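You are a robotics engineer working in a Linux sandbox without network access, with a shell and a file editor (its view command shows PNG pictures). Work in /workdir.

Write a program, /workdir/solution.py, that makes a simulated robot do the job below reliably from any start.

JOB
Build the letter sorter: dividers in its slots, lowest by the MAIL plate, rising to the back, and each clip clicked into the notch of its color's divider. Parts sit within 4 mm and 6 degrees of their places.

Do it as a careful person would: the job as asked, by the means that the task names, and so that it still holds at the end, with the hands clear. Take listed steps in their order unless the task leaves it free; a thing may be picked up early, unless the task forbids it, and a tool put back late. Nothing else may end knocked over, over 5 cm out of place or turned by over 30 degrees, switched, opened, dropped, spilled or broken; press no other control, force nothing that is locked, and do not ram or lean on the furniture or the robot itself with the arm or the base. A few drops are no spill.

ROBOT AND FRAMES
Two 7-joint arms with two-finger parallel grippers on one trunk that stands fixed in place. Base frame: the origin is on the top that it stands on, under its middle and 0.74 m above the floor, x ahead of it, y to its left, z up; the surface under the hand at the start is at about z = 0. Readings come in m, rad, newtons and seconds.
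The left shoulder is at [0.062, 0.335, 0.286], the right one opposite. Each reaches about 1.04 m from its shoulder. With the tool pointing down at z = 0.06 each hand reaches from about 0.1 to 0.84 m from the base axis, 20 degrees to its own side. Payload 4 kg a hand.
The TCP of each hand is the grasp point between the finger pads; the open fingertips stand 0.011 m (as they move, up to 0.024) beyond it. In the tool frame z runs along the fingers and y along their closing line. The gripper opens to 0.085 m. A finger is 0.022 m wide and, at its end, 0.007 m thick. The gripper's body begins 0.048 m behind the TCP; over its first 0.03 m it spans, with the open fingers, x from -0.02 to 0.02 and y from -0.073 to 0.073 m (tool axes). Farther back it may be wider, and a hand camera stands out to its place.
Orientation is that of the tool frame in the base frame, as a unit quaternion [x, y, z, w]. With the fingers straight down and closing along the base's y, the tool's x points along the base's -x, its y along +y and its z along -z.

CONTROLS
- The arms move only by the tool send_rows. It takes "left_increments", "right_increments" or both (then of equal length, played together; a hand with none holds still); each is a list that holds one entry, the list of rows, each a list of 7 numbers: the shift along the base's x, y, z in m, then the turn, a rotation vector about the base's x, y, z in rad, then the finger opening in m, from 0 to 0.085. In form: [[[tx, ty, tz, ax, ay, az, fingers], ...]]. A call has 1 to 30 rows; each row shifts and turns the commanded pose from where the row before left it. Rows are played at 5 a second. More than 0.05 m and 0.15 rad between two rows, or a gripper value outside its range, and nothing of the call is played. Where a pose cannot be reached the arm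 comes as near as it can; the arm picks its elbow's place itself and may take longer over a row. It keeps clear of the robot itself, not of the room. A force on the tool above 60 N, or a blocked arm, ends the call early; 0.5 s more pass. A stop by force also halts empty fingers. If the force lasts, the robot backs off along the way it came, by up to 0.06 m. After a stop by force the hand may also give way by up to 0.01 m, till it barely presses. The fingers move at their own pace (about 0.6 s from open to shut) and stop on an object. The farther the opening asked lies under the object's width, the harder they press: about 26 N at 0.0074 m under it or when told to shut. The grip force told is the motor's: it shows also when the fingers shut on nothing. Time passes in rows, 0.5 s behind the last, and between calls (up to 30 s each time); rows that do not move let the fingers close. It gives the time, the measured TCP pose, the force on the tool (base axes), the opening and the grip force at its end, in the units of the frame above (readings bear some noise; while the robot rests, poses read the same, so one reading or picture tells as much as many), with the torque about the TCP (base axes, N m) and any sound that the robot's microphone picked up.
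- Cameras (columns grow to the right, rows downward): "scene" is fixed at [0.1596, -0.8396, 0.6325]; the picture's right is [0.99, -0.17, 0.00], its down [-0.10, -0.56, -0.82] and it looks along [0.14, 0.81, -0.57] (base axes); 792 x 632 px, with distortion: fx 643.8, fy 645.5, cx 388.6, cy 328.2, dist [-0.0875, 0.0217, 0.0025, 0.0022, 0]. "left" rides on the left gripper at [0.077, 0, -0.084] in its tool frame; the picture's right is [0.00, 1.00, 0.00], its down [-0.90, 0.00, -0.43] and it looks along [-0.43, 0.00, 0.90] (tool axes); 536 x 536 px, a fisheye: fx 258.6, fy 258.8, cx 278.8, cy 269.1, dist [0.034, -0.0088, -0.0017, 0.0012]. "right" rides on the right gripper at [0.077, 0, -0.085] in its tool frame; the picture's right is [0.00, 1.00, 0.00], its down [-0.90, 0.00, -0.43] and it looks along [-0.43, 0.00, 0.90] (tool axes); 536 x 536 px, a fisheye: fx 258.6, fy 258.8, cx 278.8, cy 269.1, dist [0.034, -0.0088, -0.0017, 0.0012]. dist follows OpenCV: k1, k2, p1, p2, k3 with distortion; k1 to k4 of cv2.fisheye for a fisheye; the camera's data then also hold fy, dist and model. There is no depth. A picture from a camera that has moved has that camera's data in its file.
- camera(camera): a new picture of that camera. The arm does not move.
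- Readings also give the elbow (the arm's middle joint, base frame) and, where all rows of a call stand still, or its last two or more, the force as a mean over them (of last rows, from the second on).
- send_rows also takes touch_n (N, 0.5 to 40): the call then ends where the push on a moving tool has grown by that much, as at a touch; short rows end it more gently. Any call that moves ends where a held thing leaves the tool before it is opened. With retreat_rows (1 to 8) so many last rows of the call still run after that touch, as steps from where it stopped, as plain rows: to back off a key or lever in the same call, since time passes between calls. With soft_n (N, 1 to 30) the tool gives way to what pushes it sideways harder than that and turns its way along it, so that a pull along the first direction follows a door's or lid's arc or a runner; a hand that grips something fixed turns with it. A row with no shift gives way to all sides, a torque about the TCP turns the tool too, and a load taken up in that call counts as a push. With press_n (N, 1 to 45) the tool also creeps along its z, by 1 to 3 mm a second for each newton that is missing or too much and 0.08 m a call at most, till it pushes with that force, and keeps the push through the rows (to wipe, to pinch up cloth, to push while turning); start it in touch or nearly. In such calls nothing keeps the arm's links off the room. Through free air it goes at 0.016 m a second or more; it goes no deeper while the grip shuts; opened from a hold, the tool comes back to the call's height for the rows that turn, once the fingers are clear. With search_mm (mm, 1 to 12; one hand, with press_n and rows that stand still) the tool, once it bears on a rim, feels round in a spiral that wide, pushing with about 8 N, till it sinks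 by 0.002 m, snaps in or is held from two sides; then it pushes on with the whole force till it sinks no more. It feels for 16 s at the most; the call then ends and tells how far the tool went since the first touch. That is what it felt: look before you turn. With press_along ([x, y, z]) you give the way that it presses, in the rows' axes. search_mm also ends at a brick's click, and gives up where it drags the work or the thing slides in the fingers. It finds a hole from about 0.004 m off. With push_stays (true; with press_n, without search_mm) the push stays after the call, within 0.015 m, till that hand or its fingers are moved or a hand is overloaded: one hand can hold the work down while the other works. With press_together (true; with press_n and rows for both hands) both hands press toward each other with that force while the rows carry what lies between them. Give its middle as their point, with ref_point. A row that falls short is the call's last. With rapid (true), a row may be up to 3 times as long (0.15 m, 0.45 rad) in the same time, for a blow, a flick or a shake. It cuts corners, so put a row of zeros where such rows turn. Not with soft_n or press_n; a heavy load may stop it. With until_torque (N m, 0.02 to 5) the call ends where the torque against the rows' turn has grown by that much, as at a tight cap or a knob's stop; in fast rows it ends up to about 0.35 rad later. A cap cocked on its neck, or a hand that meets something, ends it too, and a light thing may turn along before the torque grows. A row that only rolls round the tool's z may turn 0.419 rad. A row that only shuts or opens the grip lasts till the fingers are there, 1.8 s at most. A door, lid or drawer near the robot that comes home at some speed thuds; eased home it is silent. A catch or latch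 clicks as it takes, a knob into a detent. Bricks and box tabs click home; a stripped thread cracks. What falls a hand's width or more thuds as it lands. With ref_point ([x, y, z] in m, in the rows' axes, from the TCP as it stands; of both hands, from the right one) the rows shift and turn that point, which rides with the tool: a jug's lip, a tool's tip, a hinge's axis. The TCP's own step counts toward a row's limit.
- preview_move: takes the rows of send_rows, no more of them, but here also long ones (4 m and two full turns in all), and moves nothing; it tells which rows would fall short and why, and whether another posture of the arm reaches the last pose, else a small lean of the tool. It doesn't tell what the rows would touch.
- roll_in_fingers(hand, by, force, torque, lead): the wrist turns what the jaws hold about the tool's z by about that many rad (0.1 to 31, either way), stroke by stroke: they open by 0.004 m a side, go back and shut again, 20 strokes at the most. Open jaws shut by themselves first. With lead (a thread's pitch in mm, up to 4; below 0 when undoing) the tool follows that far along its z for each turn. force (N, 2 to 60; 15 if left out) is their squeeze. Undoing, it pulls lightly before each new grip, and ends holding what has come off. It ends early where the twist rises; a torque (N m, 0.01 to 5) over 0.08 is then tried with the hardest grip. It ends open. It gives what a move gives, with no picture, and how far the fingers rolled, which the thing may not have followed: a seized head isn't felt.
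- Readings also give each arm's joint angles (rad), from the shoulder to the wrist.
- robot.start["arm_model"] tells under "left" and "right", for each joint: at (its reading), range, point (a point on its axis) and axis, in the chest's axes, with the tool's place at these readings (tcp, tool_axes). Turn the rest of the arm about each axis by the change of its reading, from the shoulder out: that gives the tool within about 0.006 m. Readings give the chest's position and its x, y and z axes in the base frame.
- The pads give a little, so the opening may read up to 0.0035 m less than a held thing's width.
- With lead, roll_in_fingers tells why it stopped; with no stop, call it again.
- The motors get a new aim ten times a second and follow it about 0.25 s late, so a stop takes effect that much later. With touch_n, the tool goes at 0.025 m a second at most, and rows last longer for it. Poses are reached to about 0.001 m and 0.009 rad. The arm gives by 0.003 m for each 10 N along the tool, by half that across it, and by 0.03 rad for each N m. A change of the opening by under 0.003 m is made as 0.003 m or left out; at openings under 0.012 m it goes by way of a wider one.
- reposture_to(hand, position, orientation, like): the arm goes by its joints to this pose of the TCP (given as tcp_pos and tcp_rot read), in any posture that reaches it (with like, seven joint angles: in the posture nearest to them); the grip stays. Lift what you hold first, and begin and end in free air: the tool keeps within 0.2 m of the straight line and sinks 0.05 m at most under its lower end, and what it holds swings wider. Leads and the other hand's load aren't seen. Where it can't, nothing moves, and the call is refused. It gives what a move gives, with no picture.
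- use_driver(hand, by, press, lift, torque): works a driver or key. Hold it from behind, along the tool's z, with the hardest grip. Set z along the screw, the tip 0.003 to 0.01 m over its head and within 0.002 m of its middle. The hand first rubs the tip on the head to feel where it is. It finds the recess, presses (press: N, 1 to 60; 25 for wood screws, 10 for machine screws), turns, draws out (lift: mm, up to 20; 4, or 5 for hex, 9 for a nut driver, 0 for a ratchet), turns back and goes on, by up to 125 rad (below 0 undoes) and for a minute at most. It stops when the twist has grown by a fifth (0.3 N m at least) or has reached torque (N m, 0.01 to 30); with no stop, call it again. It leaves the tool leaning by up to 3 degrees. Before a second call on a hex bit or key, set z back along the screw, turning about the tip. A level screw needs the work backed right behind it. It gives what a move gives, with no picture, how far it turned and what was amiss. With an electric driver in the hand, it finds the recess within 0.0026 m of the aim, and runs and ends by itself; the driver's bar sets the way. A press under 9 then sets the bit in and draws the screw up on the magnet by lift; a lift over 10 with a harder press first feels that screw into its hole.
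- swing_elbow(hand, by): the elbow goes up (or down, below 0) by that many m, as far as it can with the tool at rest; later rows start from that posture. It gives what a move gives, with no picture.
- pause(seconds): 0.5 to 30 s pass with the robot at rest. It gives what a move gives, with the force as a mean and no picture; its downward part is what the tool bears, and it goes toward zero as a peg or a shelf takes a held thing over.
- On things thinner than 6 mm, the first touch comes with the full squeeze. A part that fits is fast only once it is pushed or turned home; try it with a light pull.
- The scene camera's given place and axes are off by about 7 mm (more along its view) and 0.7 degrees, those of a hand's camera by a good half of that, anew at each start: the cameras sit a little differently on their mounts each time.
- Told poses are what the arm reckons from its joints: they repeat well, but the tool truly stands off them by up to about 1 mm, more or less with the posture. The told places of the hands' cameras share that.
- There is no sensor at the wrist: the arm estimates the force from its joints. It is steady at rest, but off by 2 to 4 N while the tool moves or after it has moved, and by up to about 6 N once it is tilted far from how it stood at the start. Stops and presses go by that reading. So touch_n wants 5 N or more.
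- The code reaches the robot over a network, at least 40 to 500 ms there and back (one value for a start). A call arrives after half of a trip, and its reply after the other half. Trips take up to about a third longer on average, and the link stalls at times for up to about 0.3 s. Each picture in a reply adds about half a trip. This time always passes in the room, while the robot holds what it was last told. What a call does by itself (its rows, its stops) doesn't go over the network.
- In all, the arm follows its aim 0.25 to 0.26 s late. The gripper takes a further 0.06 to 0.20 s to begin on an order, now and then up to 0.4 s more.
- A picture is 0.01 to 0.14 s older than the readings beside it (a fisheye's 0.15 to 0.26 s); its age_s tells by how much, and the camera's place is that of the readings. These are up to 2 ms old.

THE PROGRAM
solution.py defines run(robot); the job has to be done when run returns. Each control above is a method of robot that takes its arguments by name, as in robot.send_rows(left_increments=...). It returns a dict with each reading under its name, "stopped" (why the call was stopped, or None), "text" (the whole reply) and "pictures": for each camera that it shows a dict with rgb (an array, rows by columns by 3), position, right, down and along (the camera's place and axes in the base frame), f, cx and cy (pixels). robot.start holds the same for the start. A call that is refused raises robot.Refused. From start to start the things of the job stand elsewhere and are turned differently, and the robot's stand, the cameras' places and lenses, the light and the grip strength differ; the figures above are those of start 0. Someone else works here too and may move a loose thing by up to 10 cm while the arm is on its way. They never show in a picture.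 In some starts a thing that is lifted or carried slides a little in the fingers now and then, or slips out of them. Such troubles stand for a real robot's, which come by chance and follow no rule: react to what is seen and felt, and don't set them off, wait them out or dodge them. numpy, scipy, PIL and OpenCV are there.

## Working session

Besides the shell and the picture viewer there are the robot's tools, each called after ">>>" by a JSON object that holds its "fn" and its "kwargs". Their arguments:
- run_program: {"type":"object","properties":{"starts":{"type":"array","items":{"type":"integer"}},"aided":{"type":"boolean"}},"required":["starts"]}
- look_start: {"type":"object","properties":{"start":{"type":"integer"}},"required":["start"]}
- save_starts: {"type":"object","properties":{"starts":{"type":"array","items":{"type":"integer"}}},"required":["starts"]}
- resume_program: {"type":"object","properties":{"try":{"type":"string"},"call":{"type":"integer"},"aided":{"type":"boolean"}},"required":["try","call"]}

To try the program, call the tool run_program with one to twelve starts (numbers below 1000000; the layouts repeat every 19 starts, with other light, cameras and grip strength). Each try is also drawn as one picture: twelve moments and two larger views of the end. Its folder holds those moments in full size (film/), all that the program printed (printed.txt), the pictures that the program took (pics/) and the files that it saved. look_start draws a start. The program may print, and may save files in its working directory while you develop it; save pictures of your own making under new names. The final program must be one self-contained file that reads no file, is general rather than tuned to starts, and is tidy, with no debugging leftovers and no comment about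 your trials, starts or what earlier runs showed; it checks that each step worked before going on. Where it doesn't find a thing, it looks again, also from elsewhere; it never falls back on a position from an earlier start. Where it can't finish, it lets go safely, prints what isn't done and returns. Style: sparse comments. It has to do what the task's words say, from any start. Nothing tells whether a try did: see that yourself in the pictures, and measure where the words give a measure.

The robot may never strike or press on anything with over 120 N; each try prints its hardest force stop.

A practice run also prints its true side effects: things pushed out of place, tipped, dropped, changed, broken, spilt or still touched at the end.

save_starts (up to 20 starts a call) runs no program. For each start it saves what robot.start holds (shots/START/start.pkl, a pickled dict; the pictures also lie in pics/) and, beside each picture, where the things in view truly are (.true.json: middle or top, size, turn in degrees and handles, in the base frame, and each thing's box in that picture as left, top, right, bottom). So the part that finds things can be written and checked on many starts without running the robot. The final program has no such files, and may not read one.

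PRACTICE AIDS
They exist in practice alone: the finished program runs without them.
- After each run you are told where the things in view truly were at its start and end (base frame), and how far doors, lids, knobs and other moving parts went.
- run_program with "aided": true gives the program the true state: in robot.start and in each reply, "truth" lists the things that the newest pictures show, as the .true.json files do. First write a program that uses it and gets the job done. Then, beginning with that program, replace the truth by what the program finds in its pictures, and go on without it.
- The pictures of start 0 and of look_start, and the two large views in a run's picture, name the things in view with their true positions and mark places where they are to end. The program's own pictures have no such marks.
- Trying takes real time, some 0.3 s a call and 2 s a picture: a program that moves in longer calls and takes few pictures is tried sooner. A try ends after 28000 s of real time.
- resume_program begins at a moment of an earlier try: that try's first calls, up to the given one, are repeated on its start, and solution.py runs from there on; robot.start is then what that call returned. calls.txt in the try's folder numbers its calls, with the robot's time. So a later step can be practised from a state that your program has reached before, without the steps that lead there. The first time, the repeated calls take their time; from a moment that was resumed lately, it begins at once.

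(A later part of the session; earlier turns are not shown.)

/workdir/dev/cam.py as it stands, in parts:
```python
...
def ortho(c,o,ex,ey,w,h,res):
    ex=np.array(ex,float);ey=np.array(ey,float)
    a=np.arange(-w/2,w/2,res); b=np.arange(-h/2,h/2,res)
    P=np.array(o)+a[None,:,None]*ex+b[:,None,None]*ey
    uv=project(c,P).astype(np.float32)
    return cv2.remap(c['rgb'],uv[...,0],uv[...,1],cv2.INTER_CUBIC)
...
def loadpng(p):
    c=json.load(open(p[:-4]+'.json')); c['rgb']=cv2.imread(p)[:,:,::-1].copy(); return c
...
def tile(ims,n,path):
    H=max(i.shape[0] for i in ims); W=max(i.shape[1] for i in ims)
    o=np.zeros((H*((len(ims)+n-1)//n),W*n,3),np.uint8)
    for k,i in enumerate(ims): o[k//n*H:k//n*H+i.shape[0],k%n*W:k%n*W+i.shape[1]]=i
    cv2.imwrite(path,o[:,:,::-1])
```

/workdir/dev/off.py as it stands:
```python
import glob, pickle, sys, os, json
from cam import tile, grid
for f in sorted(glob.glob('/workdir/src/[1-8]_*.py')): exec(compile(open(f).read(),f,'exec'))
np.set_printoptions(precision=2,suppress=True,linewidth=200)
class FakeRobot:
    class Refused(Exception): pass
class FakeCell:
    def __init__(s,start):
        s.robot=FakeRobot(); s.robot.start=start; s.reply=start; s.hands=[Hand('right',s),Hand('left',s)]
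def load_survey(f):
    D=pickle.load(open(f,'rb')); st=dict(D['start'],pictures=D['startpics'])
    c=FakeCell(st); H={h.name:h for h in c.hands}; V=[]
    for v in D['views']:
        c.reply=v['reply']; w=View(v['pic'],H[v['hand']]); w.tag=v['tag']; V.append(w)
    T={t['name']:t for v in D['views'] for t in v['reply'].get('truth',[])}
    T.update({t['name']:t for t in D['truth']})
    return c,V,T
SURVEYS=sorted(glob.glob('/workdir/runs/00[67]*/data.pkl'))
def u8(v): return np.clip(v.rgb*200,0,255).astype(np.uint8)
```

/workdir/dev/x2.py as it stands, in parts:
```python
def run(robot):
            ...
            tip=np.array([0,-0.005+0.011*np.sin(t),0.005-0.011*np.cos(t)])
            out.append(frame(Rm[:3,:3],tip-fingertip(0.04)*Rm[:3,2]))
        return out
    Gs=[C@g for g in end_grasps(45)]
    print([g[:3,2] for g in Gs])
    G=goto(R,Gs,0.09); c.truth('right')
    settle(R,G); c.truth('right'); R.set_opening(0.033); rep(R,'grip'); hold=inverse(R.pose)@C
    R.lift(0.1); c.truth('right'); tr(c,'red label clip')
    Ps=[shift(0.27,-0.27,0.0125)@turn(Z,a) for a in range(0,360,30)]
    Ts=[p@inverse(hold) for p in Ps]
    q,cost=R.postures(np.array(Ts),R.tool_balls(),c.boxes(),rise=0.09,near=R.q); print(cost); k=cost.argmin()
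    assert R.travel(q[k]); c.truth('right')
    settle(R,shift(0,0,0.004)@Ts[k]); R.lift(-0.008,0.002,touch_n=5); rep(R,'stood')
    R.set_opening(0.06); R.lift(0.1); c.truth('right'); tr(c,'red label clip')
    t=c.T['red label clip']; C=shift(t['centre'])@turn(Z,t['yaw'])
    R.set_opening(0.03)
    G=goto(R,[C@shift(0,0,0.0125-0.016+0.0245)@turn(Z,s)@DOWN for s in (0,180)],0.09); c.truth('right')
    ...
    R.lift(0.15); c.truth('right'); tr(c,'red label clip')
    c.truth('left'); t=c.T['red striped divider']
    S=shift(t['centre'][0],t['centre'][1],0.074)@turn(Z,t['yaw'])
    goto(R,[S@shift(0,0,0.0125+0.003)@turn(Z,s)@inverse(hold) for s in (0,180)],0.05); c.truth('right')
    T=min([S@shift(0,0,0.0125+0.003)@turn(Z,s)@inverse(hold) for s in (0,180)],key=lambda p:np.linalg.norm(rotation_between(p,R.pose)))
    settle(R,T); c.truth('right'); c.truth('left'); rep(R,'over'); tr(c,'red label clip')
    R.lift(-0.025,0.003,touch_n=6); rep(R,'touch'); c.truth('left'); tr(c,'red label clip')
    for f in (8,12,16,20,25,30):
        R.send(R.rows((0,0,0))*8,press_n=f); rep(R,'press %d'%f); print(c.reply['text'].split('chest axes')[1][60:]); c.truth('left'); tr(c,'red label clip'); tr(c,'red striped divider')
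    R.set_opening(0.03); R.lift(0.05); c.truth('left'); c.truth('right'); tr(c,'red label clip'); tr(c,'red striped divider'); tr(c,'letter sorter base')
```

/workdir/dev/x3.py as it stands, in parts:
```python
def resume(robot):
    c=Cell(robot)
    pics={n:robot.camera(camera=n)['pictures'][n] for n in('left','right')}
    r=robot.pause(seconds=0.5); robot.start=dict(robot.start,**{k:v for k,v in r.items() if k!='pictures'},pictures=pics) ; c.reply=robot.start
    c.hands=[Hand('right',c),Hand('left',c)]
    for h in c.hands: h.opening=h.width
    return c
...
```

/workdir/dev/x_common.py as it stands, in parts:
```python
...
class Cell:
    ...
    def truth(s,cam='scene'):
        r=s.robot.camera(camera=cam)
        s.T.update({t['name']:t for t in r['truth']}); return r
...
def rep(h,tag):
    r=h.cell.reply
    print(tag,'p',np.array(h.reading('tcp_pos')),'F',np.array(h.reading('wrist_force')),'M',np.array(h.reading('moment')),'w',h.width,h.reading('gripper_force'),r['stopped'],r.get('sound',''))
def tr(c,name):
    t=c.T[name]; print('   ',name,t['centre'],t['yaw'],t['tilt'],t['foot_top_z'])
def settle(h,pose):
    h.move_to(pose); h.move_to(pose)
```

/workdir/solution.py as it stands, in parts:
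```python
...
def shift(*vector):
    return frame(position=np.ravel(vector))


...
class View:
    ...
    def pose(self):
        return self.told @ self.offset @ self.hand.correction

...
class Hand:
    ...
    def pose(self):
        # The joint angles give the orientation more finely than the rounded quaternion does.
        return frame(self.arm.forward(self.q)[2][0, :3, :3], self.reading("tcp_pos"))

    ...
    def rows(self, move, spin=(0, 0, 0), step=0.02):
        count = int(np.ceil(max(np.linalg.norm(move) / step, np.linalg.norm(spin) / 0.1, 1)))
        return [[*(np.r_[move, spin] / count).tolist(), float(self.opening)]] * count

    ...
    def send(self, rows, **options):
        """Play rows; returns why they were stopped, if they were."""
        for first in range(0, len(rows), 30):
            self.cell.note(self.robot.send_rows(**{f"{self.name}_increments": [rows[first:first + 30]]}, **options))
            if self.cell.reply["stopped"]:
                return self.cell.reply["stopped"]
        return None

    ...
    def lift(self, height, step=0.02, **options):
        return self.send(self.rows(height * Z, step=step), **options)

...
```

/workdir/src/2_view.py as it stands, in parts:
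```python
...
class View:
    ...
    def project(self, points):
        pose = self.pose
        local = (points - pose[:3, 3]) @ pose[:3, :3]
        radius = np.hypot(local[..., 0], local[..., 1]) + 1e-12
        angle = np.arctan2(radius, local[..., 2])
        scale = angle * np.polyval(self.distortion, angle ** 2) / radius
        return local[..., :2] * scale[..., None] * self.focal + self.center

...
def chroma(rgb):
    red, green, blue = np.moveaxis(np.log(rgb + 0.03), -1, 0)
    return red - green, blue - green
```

>>> {"fn": "resume_program", "kwargs": {"try": "010_start0", "call": 94, "aided": true}}

```text
start 0: the program crashed; ended at 123 s after 6 calls; force stops 0; side effects: none; picture: runs/011_start0/film.png
truly, at the start (base frame, m): red striped divider middle [0.203, -0.107, 0.038], turned -102.0 degrees; yellow striped divider middle [0.165, 0.323, 0.046], turned -89.0 degrees; green striped divider middle [0.225, 0.324, 0.054], turned -89.0 degrees; blue striped divider middle [0.261, -0.12, 0.062], turned -102.0 degrees; red label clip middle [0.252, -0.286, 0.007], turned 34.0 degrees; yellow label clip middle [0.171, -0.353, 0.007], turned 90.0 degrees; green label clip middle [0.25, -0.398, 0.007], turned 123.0 degrees; blue label clip middle [0.196, -0.269, 0.007], turned -107.0 degrees; button of the blue pen middle [0.423, -0.374, 0.121], slid to -0.0 (shut 0.0, open 0.006); button of the side black pen middle [0.397, -0.397, 0.12], slid to -0.0 (shut 0.0, open 0.006); button of the front black pen middle [0.352, -0.379, 0.127], slid to -0.0 (shut 0.0, open 0.006); button of the rear black pen middle [0.417, -0.334, 0.121], slid to -0.0 (shut 0.0, open 0.006); teal marker cap middle [0.397, -0.328, 0.117], turned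 -164.0 degrees; green highlighter cap middle [0.361, -0.345, 0.107], turned -163.0 degrees; blue pen middle [0.387, -0.372, 0.061], turned 152.0 degrees; black pen middle [0.397, -0.364, 0.06], turned 144.0 degrees
truly, at the end (base frame, m): red striped divider middle [0.17, 0.089, 0.042], turned -90.0 degrees; yellow striped divider middle [0.165, 0.323, 0.046], turned -89.0 degrees; green striped divider middle [0.225, 0.324, 0.054], turned -89.0 degrees; blue striped divider middle [0.261, -0.12, 0.062], turned -102.0 degrees; red label clip middle [0.271, -0.27, 0.013], turned -60.0 degrees; yellow label clip middle [0.171, -0.353, 0.007], turned 90.0 degrees; green label clip middle [0.25, -0.398, 0.007], turned 123.0 degrees; blue label clip middle [0.196, -0.269, 0.007], turned -107.0 degrees; green highlighter cap middle [0.362, -0.342, 0.107], turned -159.0 degrees; teal marker cap middle [0.397, -0.328, 0.117], turned -165.0 degrees; black pen middle [0.372, -0.355, 0.061], turned 159.0 degrees; note sheet middle [0.33, 0.337, 0.0], its own corners [[0.281, 0.413, 0.0], [0.241, 0.321, 0.0], [0.378, 0.261, 0.0], [0.419, 0.352, 0.0]], 100% lying open; button of the front black pen middle [0.358, -0.388, 0.122], slid to -0.0 (shut 0.0, open 0.006); button of the rear black pen middle [0.417, -0.334, 0.121], slid to -0.0 (shut 0.0, open 0.006); green highlighter middle [0.382, -0.345, 0.062], turned -159.0 degrees; black pen middle [0.377, -0.367, 0.06], turned 146.0 degrees
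truly, parts that move: button of the blue pen slides from 0 (shut) to 6 (open) mm: -0 at the start, -0 to -0 on the way, -0 at the end; button of the side black pen slides from 0 (shut) to 6 (open) mm: -0 at the start, -0 to -0 on the way, -0 at the end; button of the front black pen slides from 0 (shut) to 6 (open) mm: -0 at the start, -0 to -0 on the way, -0 at the end; button of the rear black pen slides from 0 (shut) to 6 (open) mm: -0 at the start, -0 to -0 on the way, -0 at the end
Traceback (most recent call last):
  File "solution.py", line 553, in run
    G=goto(R,[C@shift(0,0,0.0125-0.016)@turn(Y,t)@turn(Z,s)@DOWN@shift(0,0,-0.0245) for s in (0,180) for t in (-10,10)],0.09); c.truth('right')
  File "solution.py", line 531, in goto
    k=cost.argmin(); assert np.isfinite(cost[k]),'no posture'
                            ~~~~~~~~~~~^^^^^^^^^
AssertionError: no posture
```

```bash
cd /workdir; python - <<'E'
s=open('dev/x2.py').read()
s=s.replace("shift(0.27,-0.27,0.0125)","shift(0.315,-0.245,0.0125)").replace("R.send(R.rows((0,0,0))*8,press_n=f); rep(R,'press %d'%f); print(c.reply['text'].split('chest axes')[1][60:]); c.truth('left'); tr(c,'red label clip'); tr(c,'red striped divider')","R.send(R.rows((0,0,0))*8,press_n=f); rep(R,'press %d'%f); print(c.reply['text'].split('chest axes')[1][55:]); c.truth('left'); tr(c,'red label clip')")
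open('dev/x2.py','w').write(s)
E
cat src/[1-4]_*.py dev/x_common.py dev/x2.py > solution.py
```

```text
(no output)
```

>>> {"fn": "resume_program", "kwargs": {"try": "009_start0", "call": 71, "aided": true}}

```text
start 0: the program ran to its end; ended at 161 s after 59 calls; force stops 0; side effects: none; picture: runs/012_start0/film.png
truly, at the start (base frame, m): red striped divider middle [0.203, -0.107, 0.038], turned -102.0 degrees; yellow striped divider middle [0.165, 0.323, 0.046], turned -89.0 degrees; green striped divider middle [0.225, 0.324, 0.054], turned -89.0 degrees; blue striped divider middle [0.261, -0.12, 0.062], turned -102.0 degrees; red label clip middle [0.252, -0.286, 0.007], turned 34.0 degrees; yellow label clip middle [0.171, -0.353, 0.007], turned 90.0 degrees; green label clip middle [0.25, -0.398, 0.007], turned 123.0 degrees; blue label clip middle [0.196, -0.269, 0.007], turned -107.0 degrees; button of the blue pen middle [0.423, -0.374, 0.121], slid to -0.0 (shut 0.0, open 0.006); button of the side black pen middle [0.397, -0.397, 0.12], slid to -0.0 (shut 0.0, open 0.006); button of the front black pen middle [0.352, -0.379, 0.127], slid to -0.0 (shut 0.0, open 0.006); button of the rear black pen middle [0.417, -0.334, 0.121], slid to -0.0 (shut 0.0, open 0.006); teal marker cap middle [0.397, -0.328, 0.117], turned -164.0 degrees; green highlighter cap middle [0.361, -0.345, 0.107], turned -163.0 degrees; blue pen middle [0.387, -0.372, 0.061], turned 152.0 degrees; black pen middle [0.397, -0.364, 0.06], turned 144.0 degrees
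truly, at the end (base frame, m): red striped divider middle [0.17, 0.091, 0.042], turned -90.0 degrees; yellow striped divider middle [0.165, 0.323, 0.046], turned -89.0 degrees; green striped divider middle [0.225, 0.324, 0.054], turned -89.0 degrees; blue striped divider middle [0.261, -0.12, 0.062], turned -102.0 degrees; red label clip middle [0.17, 0.091, 0.069], turned -90.0 degrees; yellow label clip middle [0.171, -0.353, 0.007], turned 90.0 degrees; green label clip middle [0.25, -0.398, 0.007], turned 123.0 degrees; blue label clip middle [0.196, -0.269, 0.007], turned -107.0 degrees; letter sorter base middle [0.212, 0.09, 0.012], turned -90.0 degrees; note sheet middle [0.33, 0.337, 0.0], its own corners [[0.281, 0.413, 0.0], [0.241, 0.321, 0.0], [0.378, 0.261, 0.0], [0.419, 0.352, 0.0]], 100% lying open; divider holder middle [0.195, 0.324, 0.01], turned -89.0 degrees; stapled clinic bill middle [0.515, 0.143, 0.002], turned 76.0 degrees; folded receipt middle [0.548, 0.161, 0.022], turned 0.0 degrees; phone bill envelope middle [0.559, 0.196, 0.017], turned -3.0 degrees; water bill envelope middle [0.546, 0.155, 0.021], turned 1.0 degrees; stapled lease middle [0.533, 0.147, 0.003], turned 90.0 degrees
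truly, parts that move: button of the blue pen slides from 0 (shut) to 6 (open) mm: -0 at the start, -0 to -0 on the way, -0 at the end; button of the side black pen slides from 0 (shut) to 6 (open) mm: -0 at the start, -0 to -0 on the way, -0 at the end; button of the front black pen slides from 0 (shut) to 6 (open) mm: -0 at the start, -0 to -0 on the way, -0 at the end; button of the rear black pen slides from 0 (shut) to 6 (open) mm: -0 at the start, -0 to -0 on the way, -0 at the end
   0.      0.007 ]
 [ 0.      0.      0.      1.    ]]
[array([-0.3954,  0.5862, -0.7071]), array([-0.3954,  0.5862, -0.7071])]
grip p [ 0.2595 -0.2967  0.0266] F [0.  1.  0.6] M [-0.06 -0.21  0.24] w 0.04 20.5 None 
    red label clip [0.252, -0.286, 0.106] 34.0 90 [0.1, 0.113]
[   inf    inf    inf    inf    inf    inf    inf    inf    inf    inf 0.2719 0.255 ]
stood p [ 0.3257 -0.228   0.0257] F [0.2 1.3 0.1] M [-0.23  0.15  0.  ] w 0.04 20.2 stopped in row 4 (right hand): the force on the tool changed by as much as was asked; the commanded pose now lies on the row's line, as far along as the tool got 
    red label clip [0.316, -0.245, 0.013] -30.0 0 [0.0, 0.025]
grip p [ 0.3158 -0.2447  0.0342] F [0.6 0.  7.9] M [0.39 0.57 0.03] w 0.0135 25.9 None 
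    red label clip [0.316, -0.246, 0.163] -30.0 1 [0.15, 0.176]
over p [0.1712 0.0894 0.1114] F [-0.5 -0.5  0.9] M [ 0.07 -0.29  0.11] w 0.0135 25.6 None 
    red label clip [0.171, 0.09, 0.09] -90.0 0 [0.078, 0.103]
touch p [0.1711 0.0899 0.0946] F [ 0.6 -0.7  0.6] M [ 0.12 -0.03  0.02] w 0.0135 25.5 stopped in row 9 (right hand): the force on the tool changed by as much as was asked; the commanded pose now lies on the row's line, as far along as the tool got 
    red label clip [0.171, 0.091, 0.073] -90.0 0 [0.061, 0.086]
press 8 p [0.1712 0.0903 0.0942] F [ 0.  -2.7  7.4] M [ 0.26 -0.09  0.06] w 0.0135 25.8 None 

    red label clip [0.171, 0.091, 0.073] -90.0 0 [0.06, 0.086]
press 12 p [0.171  0.0903 0.0938] F [ 0.1 -3.3 11.7] M [ 0.33 -0.06  0.07] w 0.0135 26.0 None 
1.0]]
    red label clip [0.171, 0.091, 0.073] -90.0 1 [0.06, 0.085]
press 16 p [0.1708 0.0892 0.0893] F [-0.2 -4.4 14.3] M [-0.17  0.09  0.22] w 0.0135 25.9 None 
1.0]]
heard: snap
    red label clip [0.171, 0.09, 0.069] -90.0 1 [0.056, 0.082]
press 20 p [0.1709 0.0893 0.0892] F [-0.5 -5.6 18.5] M [-0.13  0.1   0.24] w 0.0135 25.8 None 
.0001, 1.0]]
    red label clip [0.171, 0.09, 0.069] -90.0 1 [0.056, 0.082]
press 25 p [0.171  0.0896 0.0888] F [-1.  -8.1 24.9] M [-0.05  0.15  0.21] w 0.0135 25.4 None 
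.0001, 1.0]]
    red label clip [0.171, 0.091, 0.069] -90.0 1 [0.056, 0.081]
press 30 p [0.1707 0.0907 0.0853] F [-1.1 -7.7 29.9] M [0.03 0.1  0.28] w 0.0135 25.9 None 
.0001, 1.0]]
    red label clip [0.171, 0.091, 0.069] -90.0 1 [0.056, 0.081]
    red label clip [0.17, 0.091, 0.069] -90.0 0 [0.056, 0.081]
    red striped divider [0.17, 0.091, 0.042] -90.0 0 [0.009, 0.074]
    letter sorter base [0.212, 0.09, 0.012] -90.0 0 [0.0, 0.024]
```

```bash
cd /workdir; ls runs/012_start0/pics/*.png | xargs -n1 basename | tr '\n' ' '; cd dev; python - <<'E'
from cam import *
import glob
fs=sorted(glob.glob('/workdir/runs/012_start0/pics/*_right.png'))
print(fs)
ims=[loadpng(f)['rgb'][150:450,130:430] for f in fs[-12:]]
tile([cv2.resize(i,None,fx=1.6,fy=1.6,interpolation=cv2.INTER_CUBIC) for i in ims],4,'/workdir/tmp/a.png')
E
```

```text
088_right.png 089_left.png 090_right.png 092_scene.png 098_right.png 102_right.png 105_right.png 109_right.png 116_right.png 120_right.png 123_right.png 126_right.png 127_left.png 131_right.png 134_right.png 135_left.png 138_left.png 140_left.png 142_left.png 144_left.png 147_left.png 149_left.png 151_left.png 154_left.png 155_right.png ['/workdir/runs/012_start0/pics/088_right.png', '/workdir/runs/012_start0/pics/090_right.png', '/workdir/runs/012_start0/pics/098_right.png', '/workdir/runs/012_start0/pics/102_right.png', '/workdir/runs/012_start0/pics/105_right.png', '/workdir/runs/012_start0/pics/109_right.png', '/workdir/runs/012_start0/pics/116_right.png', '/workdir/runs/012_start0/pics/120_right.png', '/workdir/runs/012_start0/pics/123_right.png', '/workdir/runs/012_start0/pics/126_right.png', '/workdir/runs/012_start0/pics/131_right.png', '/workdir/runs/012_start0/pics/134_right.png', '/workdir/runs/012_start0/pics/155_right.png']
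```

View /workdir/tmp/a.png

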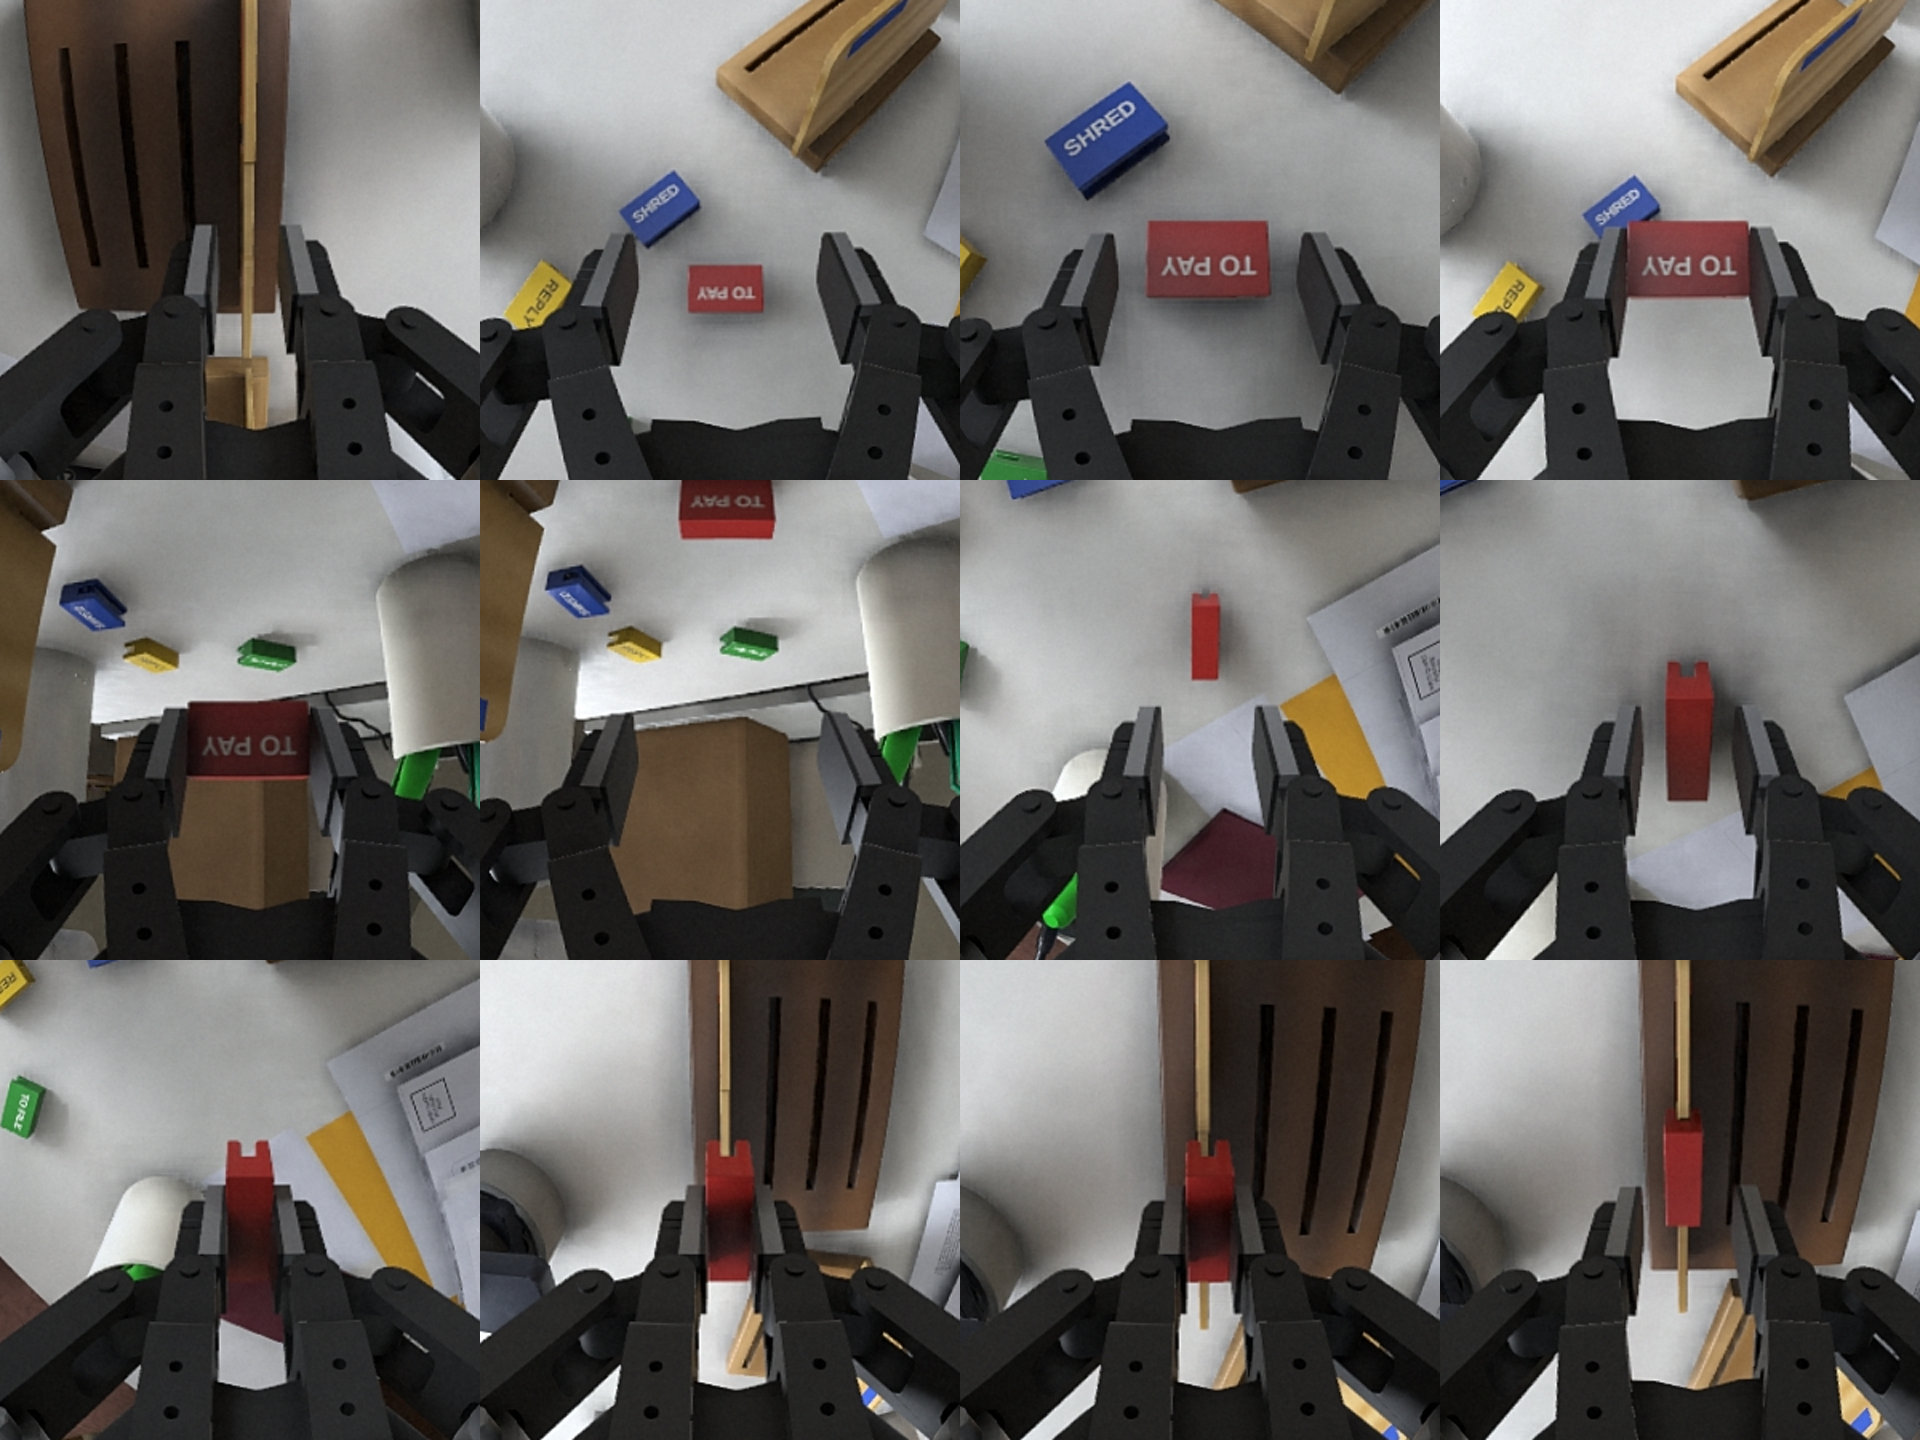

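```bash
cd /workdir; grep -n . runs/012_start0/calls.txt | sed -n '104,116p'; cd dev; python - <<'E'
from cam import *
ims=[loadpng('/workdir/runs/012_start0/pics/%s_left.png'%n) for n in ('135','138','154')]
o=[ortho(c,(0.17,0.09,0.07),(0,1,0),(0,0,-1),0.2,0.09,0.0002) for c in ims]
tile(o,1,'/workdir/tmp/a.png')
E
cat > /workdir/dev/x4.py <<'E'
def run(robot):
    c=resume(robot); R,L=c.hands; L.opening=0; R.opening=0
    T=R.pose; T[:3,3]=(0.1703,0.0902,0.1105); rep(R,'start')
    for off in [(0,0),(.001,0),(.0015,0),(.002,0),(.003,0),(-.001,0),(-.0015,0),(-.002,0),(-.003,0),(0,.001),(0,.002),(0,.003),(0,.004),(0,-.002),(0,-.003),(0,-.004)]:
        settle(R,shift(*off,0)@T); p=R.pose[:3,3]
        R.lift(-0.020,0.003,touch_n=6); c.truth('left'); t=c.T['red label clip']; d=c.T['red striped divider']
        print(off,np.round((p-T[:3,3])*1000,1),np.round((R.pose[:3,3]-T[:3,3])*1000,1),t['centre'],t['tilt'],d['centre'],d['tilt'])
        R.lift(T[2,3]-R.pose[2,3])
E
python - <<'E'
s=open('/workdir/dev/x3.py').read()
open('/workdir/dev/x_common.py','a').write(s[:s.index('def run')])
E
cd /workdir; cat src/[1-4]_*.py dev/x_common.py dev/x4.py > solution.py
```

```text
104:104 132.5 s camera
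105:105 132.6 s camera
106:106 135.9 s reposture_to
107:107 139.3 s reposture_to
108:108 139.4 s camera
109:109 140.6 s send_rows
110:110 141.4 s send_rows
111:111 141.4 s camera
112:112 141.6 s camera
113:113 143.9 s send_rows
114:114 144.0 s camera
115:115 146.2 s send_rows
116:116 146.3 s camera
```

View /workdir/tmp/a.png

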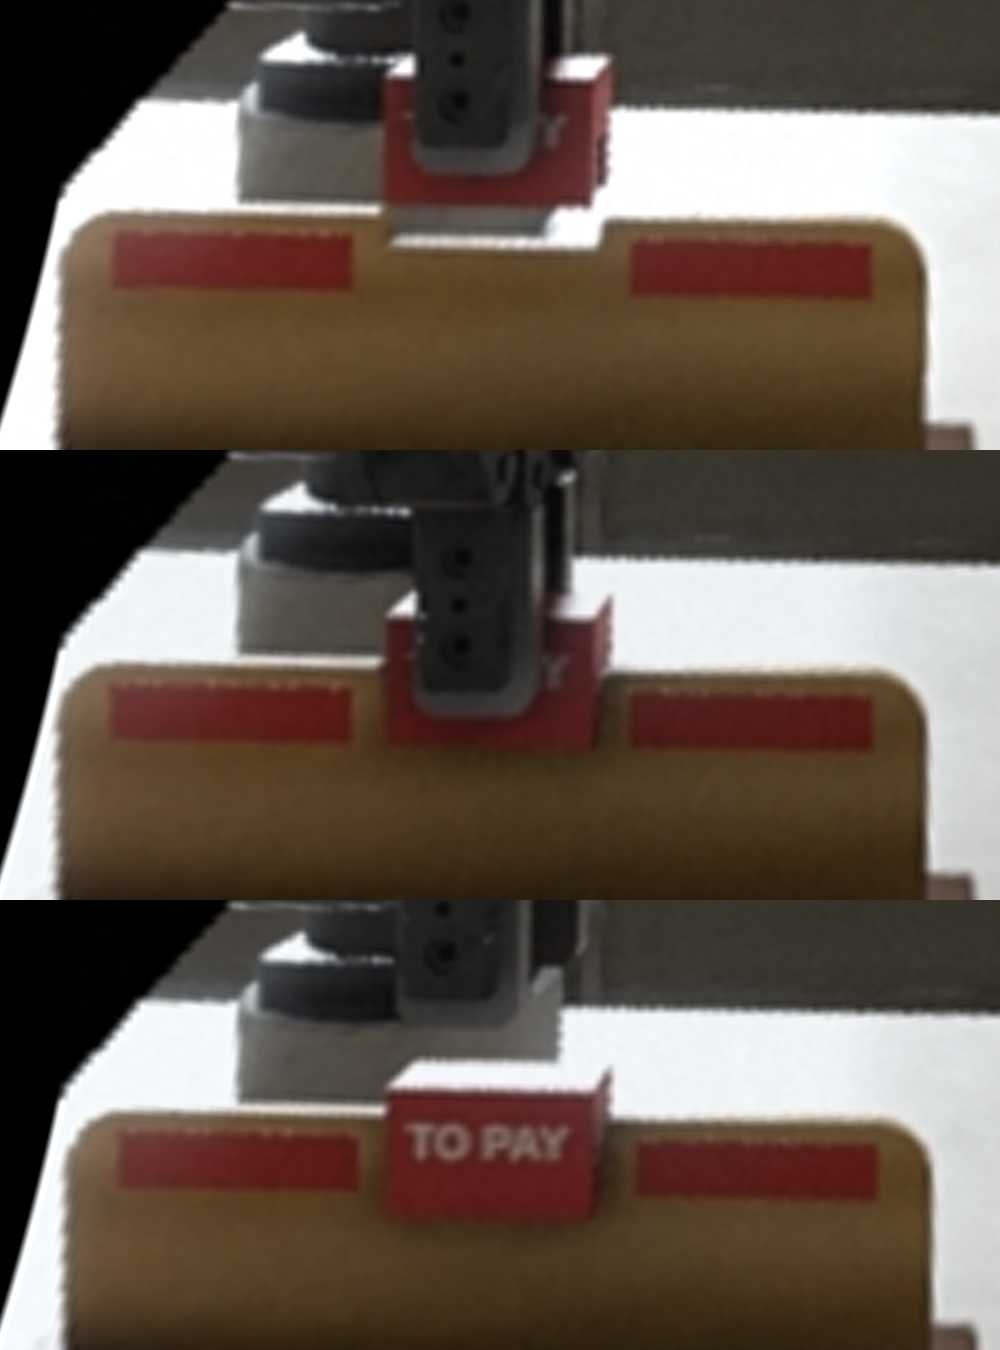

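>>> {"fn": "resume_program", "kwargs": {"try": "012_start0", "call": 112, "aided": true}}

```text
start 0: the program ran to its end; ended at 213 s after 83 calls; force stops 0; side effects: ls clip red is still touched; picture: runs/013_start0/film.png
truly, at the start (base frame, m): red striped divider middle [0.203, -0.107, 0.038], turned -102.0 degrees; yellow striped divider middle [0.165, 0.323, 0.046], turned -89.0 degrees; green striped divider middle [0.225, 0.324, 0.054], turned -89.0 degrees; blue striped divider middle [0.261, -0.12, 0.062], turned -102.0 degrees; red label clip middle [0.252, -0.286, 0.007], turned 34.0 degrees; yellow label clip middle [0.171, -0.353, 0.007], turned 90.0 degrees; green label clip middle [0.25, -0.398, 0.007], turned 123.0 degrees; blue label clip middle [0.196, -0.269, 0.007], turned -107.0 degrees; button of the blue pen middle [0.423, -0.374, 0.121], slid to -0.0 (shut 0.0, open 0.006); button of the side black pen middle [0.397, -0.397, 0.12], slid to -0.0 (shut 0.0, open 0.006); button of the front black pen middle [0.352, -0.379, 0.127], slid to -0.0 (shut 0.0, open 0.006); button of the rear black pen middle [0.417, -0.334, 0.121], slid to -0.0 (shut 0.0, open 0.006); teal marker cap middle [0.397, -0.328, 0.117], turned -164.0 degrees; green highlighter cap middle [0.361, -0.345, 0.107], turned -163.0 degrees; blue pen middle [0.387, -0.372, 0.061], turned 152.0 degrees; black pen middle [0.397, -0.364, 0.06], turned 144.0 degrees
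truly, at the end (base frame, m): red striped divider middle [0.17, 0.089, 0.042], turned -90.0 degrees; yellow striped divider middle [0.165, 0.323, 0.046], turned -89.0 degrees; green striped divider middle [0.225, 0.324, 0.054], turned -89.0 degrees; blue striped divider middle [0.261, -0.12, 0.062], turned -102.0 degrees; red label clip middle [0.171, 0.087, 0.09], turned -90.0 degrees; yellow label clip middle [0.171, -0.353, 0.007], turned 90.0 degrees; green label clip middle [0.25, -0.398, 0.007], turned 123.0 degrees; blue label clip middle [0.196, -0.269, 0.007], turned -107.0 degrees; letter sorter base middle [0.212, 0.09, 0.012], turned -90.0 degrees; note sheet middle [0.33, 0.337, 0.0], its own corners [[0.281, 0.413, 0.0], [0.241, 0.321, 0.0], [0.378, 0.261, 0.0], [0.419, 0.352, 0.0]], 100% lying open; divider holder middle [0.195, 0.324, 0.01], turned -89.0 degrees; stapled clinic bill middle [0.515, 0.143, 0.002], turned 76.0 degrees; folded receipt middle [0.548, 0.161, 0.022], turned 0.0 degrees; phone bill envelope middle [0.559, 0.196, 0.017], turned -3.0 degrees; water bill envelope middle [0.546, 0.155, 0.021], turned 1.0 degrees; stapled lease middle [0.533, 0.147, 0.003], turned 90.0 degrees
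truly, parts that move: button of the blue pen slides from 0 (shut) to 6 (open) mm: -0 at the start, -0 to -0 on the way, -0 at the end; button of the side black pen slides from 0 (shut) to 6 (open) mm: -0 at the start, -0 to -0 on the way, -0 at the end; button of the front black pen slides from 0 (shut) to 6 (open) mm: -0 at the start, -0 to -0 on the way, -0 at the end; button of the rear black pen slides from 0 (shut) to 6 (open) mm: -0 at the start, -0 to -0 on the way, -0 at the end
start p [0.171  0.0894 0.1116] F [-0.5 -0.5  0.9] M [ 0.07 -0.29  0.09] w 0.0135 26.0 None 
(0, 0) [0.1 0.5 0.1] [ -0.3   0.2 -15.6] [0.17, 0.091, 0.074] 0 [0.17, 0.089, 0.042] 0
(0.001, 0) [ 0.6 -0.5  0.3] [  0.7   0.  -15.7] [0.171, 0.091, 0.074] 0 [0.17, 0.09, 0.042] 1
(0.0015, 0) [ 1.5 -0.7  0.1] [ 1.9  0.1 -3.9] [0.172, 0.091, 0.085] 0 [0.17, 0.09, 0.042] 0
(0.002, 0) [1.8 0.1 0.5] [ 1.9  0.3 -3.6] [0.172, 0.091, 0.086] 0 [0.17, 0.09, 0.042] 0
(0.003, 0) [ 2.7 -0.6  0.2] [ 3.1  0.2 -3.8] [0.173, 0.091, 0.086] 0 [0.17, 0.09, 0.042] 0
(-0.001, 0) [-1.  -0.2 -0.4] [ -0.5   0.2 -16. ] [0.17, 0.091, 0.073] 0 [0.17, 0.09, 0.042] 0
(-0.0015, 0) [-1.6  1.   0.1] [ -1.2   0.4 -15.9] [0.169, 0.092, 0.073] 0 [0.17, 0.09, 0.042] 1
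(-0.002, 0) [-1.6 -0.7  0.7] [ -1.2  -0.9 -19.4] [0.169, 0.09, 0.07] 0 [0.17, 0.09, 0.042] 0
(-0.003, 0) [-3.1  0.3 -0.7] [-2.9  0.4 -3.9] [0.168, 0.092, 0.086] 0 [0.17, 0.09, 0.042] 0
(0, 0.001) [ 0.2  1.  -1.1] [  0.    1.  -15.2] [0.17, 0.092, 0.074] 0 [0.17, 0.09, 0.042] 0
(0, 0.002) [-0.1  1.8  0.3] [ -0.4   2.  -14.9] [0.17, 0.093, 0.074] 0 [0.17, 0.09, 0.042] 0
(0, 0.003) [-0.1  3.2  0.5] [  0.3   2.6 -14.5] [0.171, 0.094, 0.075] 0 [0.17, 0.09, 0.042] 1
(0, 0.004) [-0.8  4.5  0.4] [ -0.3   4.6 -15. ] [0.17, 0.096, 0.074] 0 [0.17, 0.09, 0.042] 0
(0, -0.002) [ 0.6 -1.1 -0.2] [  0.4  -1.3 -19.5] [0.171, 0.09, 0.07] 0 [0.17, 0.09, 0.042] 0
(0, -0.003) [ 0.  -3.9  0.5] [ -0.3  -3.2 -16.3] [0.17, 0.088, 0.073] 1 [0.17, 0.089, 0.043] 1
(0, -0.004) [ 0.8 -4.1 -0.3] [  0.9  -4.7 -14.9] [0.171, 0.086, 0.075] 0 [0.171, 0.089, 0.042] 1
```

```bash
cd /workdir/dev; cat > t2.py <<'E'
exec(open('/workdir/dev/off.py').read())
ims=[]
for f in SURVEYS:
    c,V,T=load_survey(f)
    for k,t in T.items():
        if 'label clip' in k and t['tilt']!=90:
            print(f,k,t)
            P=np.array(t['centre'])
            for v in [v for v in V if v.hand.name=='right' and v.tag=='survey']:
                u=v.project(P).astype(int)
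                im=np.pad(u8(v),((300,300),(300,300),(0,0)))[u[1]+270:u[1]+330,u[0]+270:u[0]+330]
                ims.append(cv2.resize(im,(240,240),interpolation=cv2.INTER_CUBIC) if im.shape[:2]==(60,60) else np.zeros((240,240,3),np.uint8))
tile(ims,5,'/workdir/tmp/a.png')
E
python t2.py
```

```text
/workdir/runs/007_start11/data.pkl blue label clip {'name': 'blue label clip', 'centre': [0.277, -0.15, 0.013], 'size': [0.04, 0.014, 0.025], 'yaw': -108.0, 'tilt': 0, 'foot_top_z': [0.0, 0.025]}
/workdir/runs/007_start17/data.pkl yellow label clip {'name': 'yellow label clip', 'centre': [0.307, -0.396, 0.013], 'size': [0.04, 0.014, 0.025], 'yaw': -98.0, 'tilt': 0, 'foot_top_z': [0.0, 0.025]}
/workdir/runs/007_start17/data.pkl blue label clip {'name': 'blue label clip', 'centre': [0.314, -0.324, 0.013], 'size': [0.04, 0.014, 0.025], 'yaw': -114.0, 'tilt': 0, 'foot_top_z': [0.0, 0.025]}
/workdir/runs/007_start22/data.pkl blue label clip {'name': 'blue label clip', 'centre': [0.207, -0.286, 0.013], 'size': [0.04, 0.014, 0.025], 'yaw': -63.0, 'tilt': 0, 'foot_top_z': [0.0, 0.025]}
```

View /workdir/tmp/a.png

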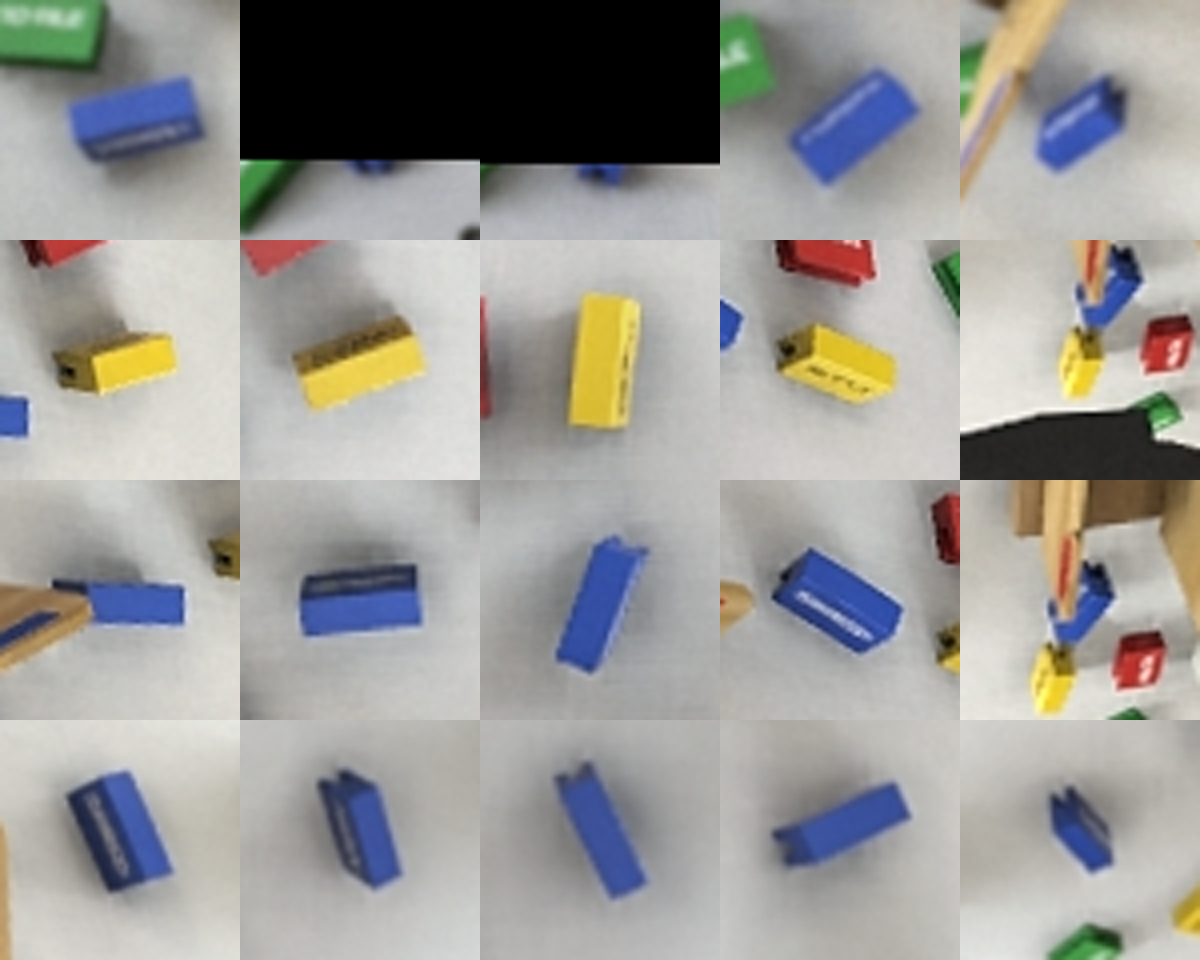

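```bash
cd /workdir/dev; cat > t3.py <<'E'
exec(open('/workdir/dev/off.py').read())
import matplotlib; matplotlib.use('Agg')
E
python -c "import matplotlib; print(matplotlib.__version__)"; cat > t3.py <<'E'
exec(open('/workdir/dev/off.py').read())
ims=[]
for f in SURVEYS[1:]:
    c,V,T=load_survey(f)
    for v in [V[6],V[2]]:
        a,b=chroma(v.rgb); h=np.degrees(np.arctan2(b,a)); m=np.hypot(a,b)
        hh=np.clip((h+100)/120,0,1)
        im=cv2.applyColorMap((hh*255).astype(np.uint8),cv2.COLORMAP_JET)[...,::-1]*np.clip(m/0.4,0,1)[...,None]
        ims+= [u8(v)[:300], im.astype(np.uint8)[:300]]
tile(ims,4,'/workdir/tmp/a.png')
E
python t3.py
```

```text
Traceback (most recent call last):
  File "<string>", line 1, in <module>
    import matplotlib; print(matplotlib.__version__)
    ^^^^^^^^^^^^^^^^^
ModuleNotFoundError: No module named 'matplotlib'
```

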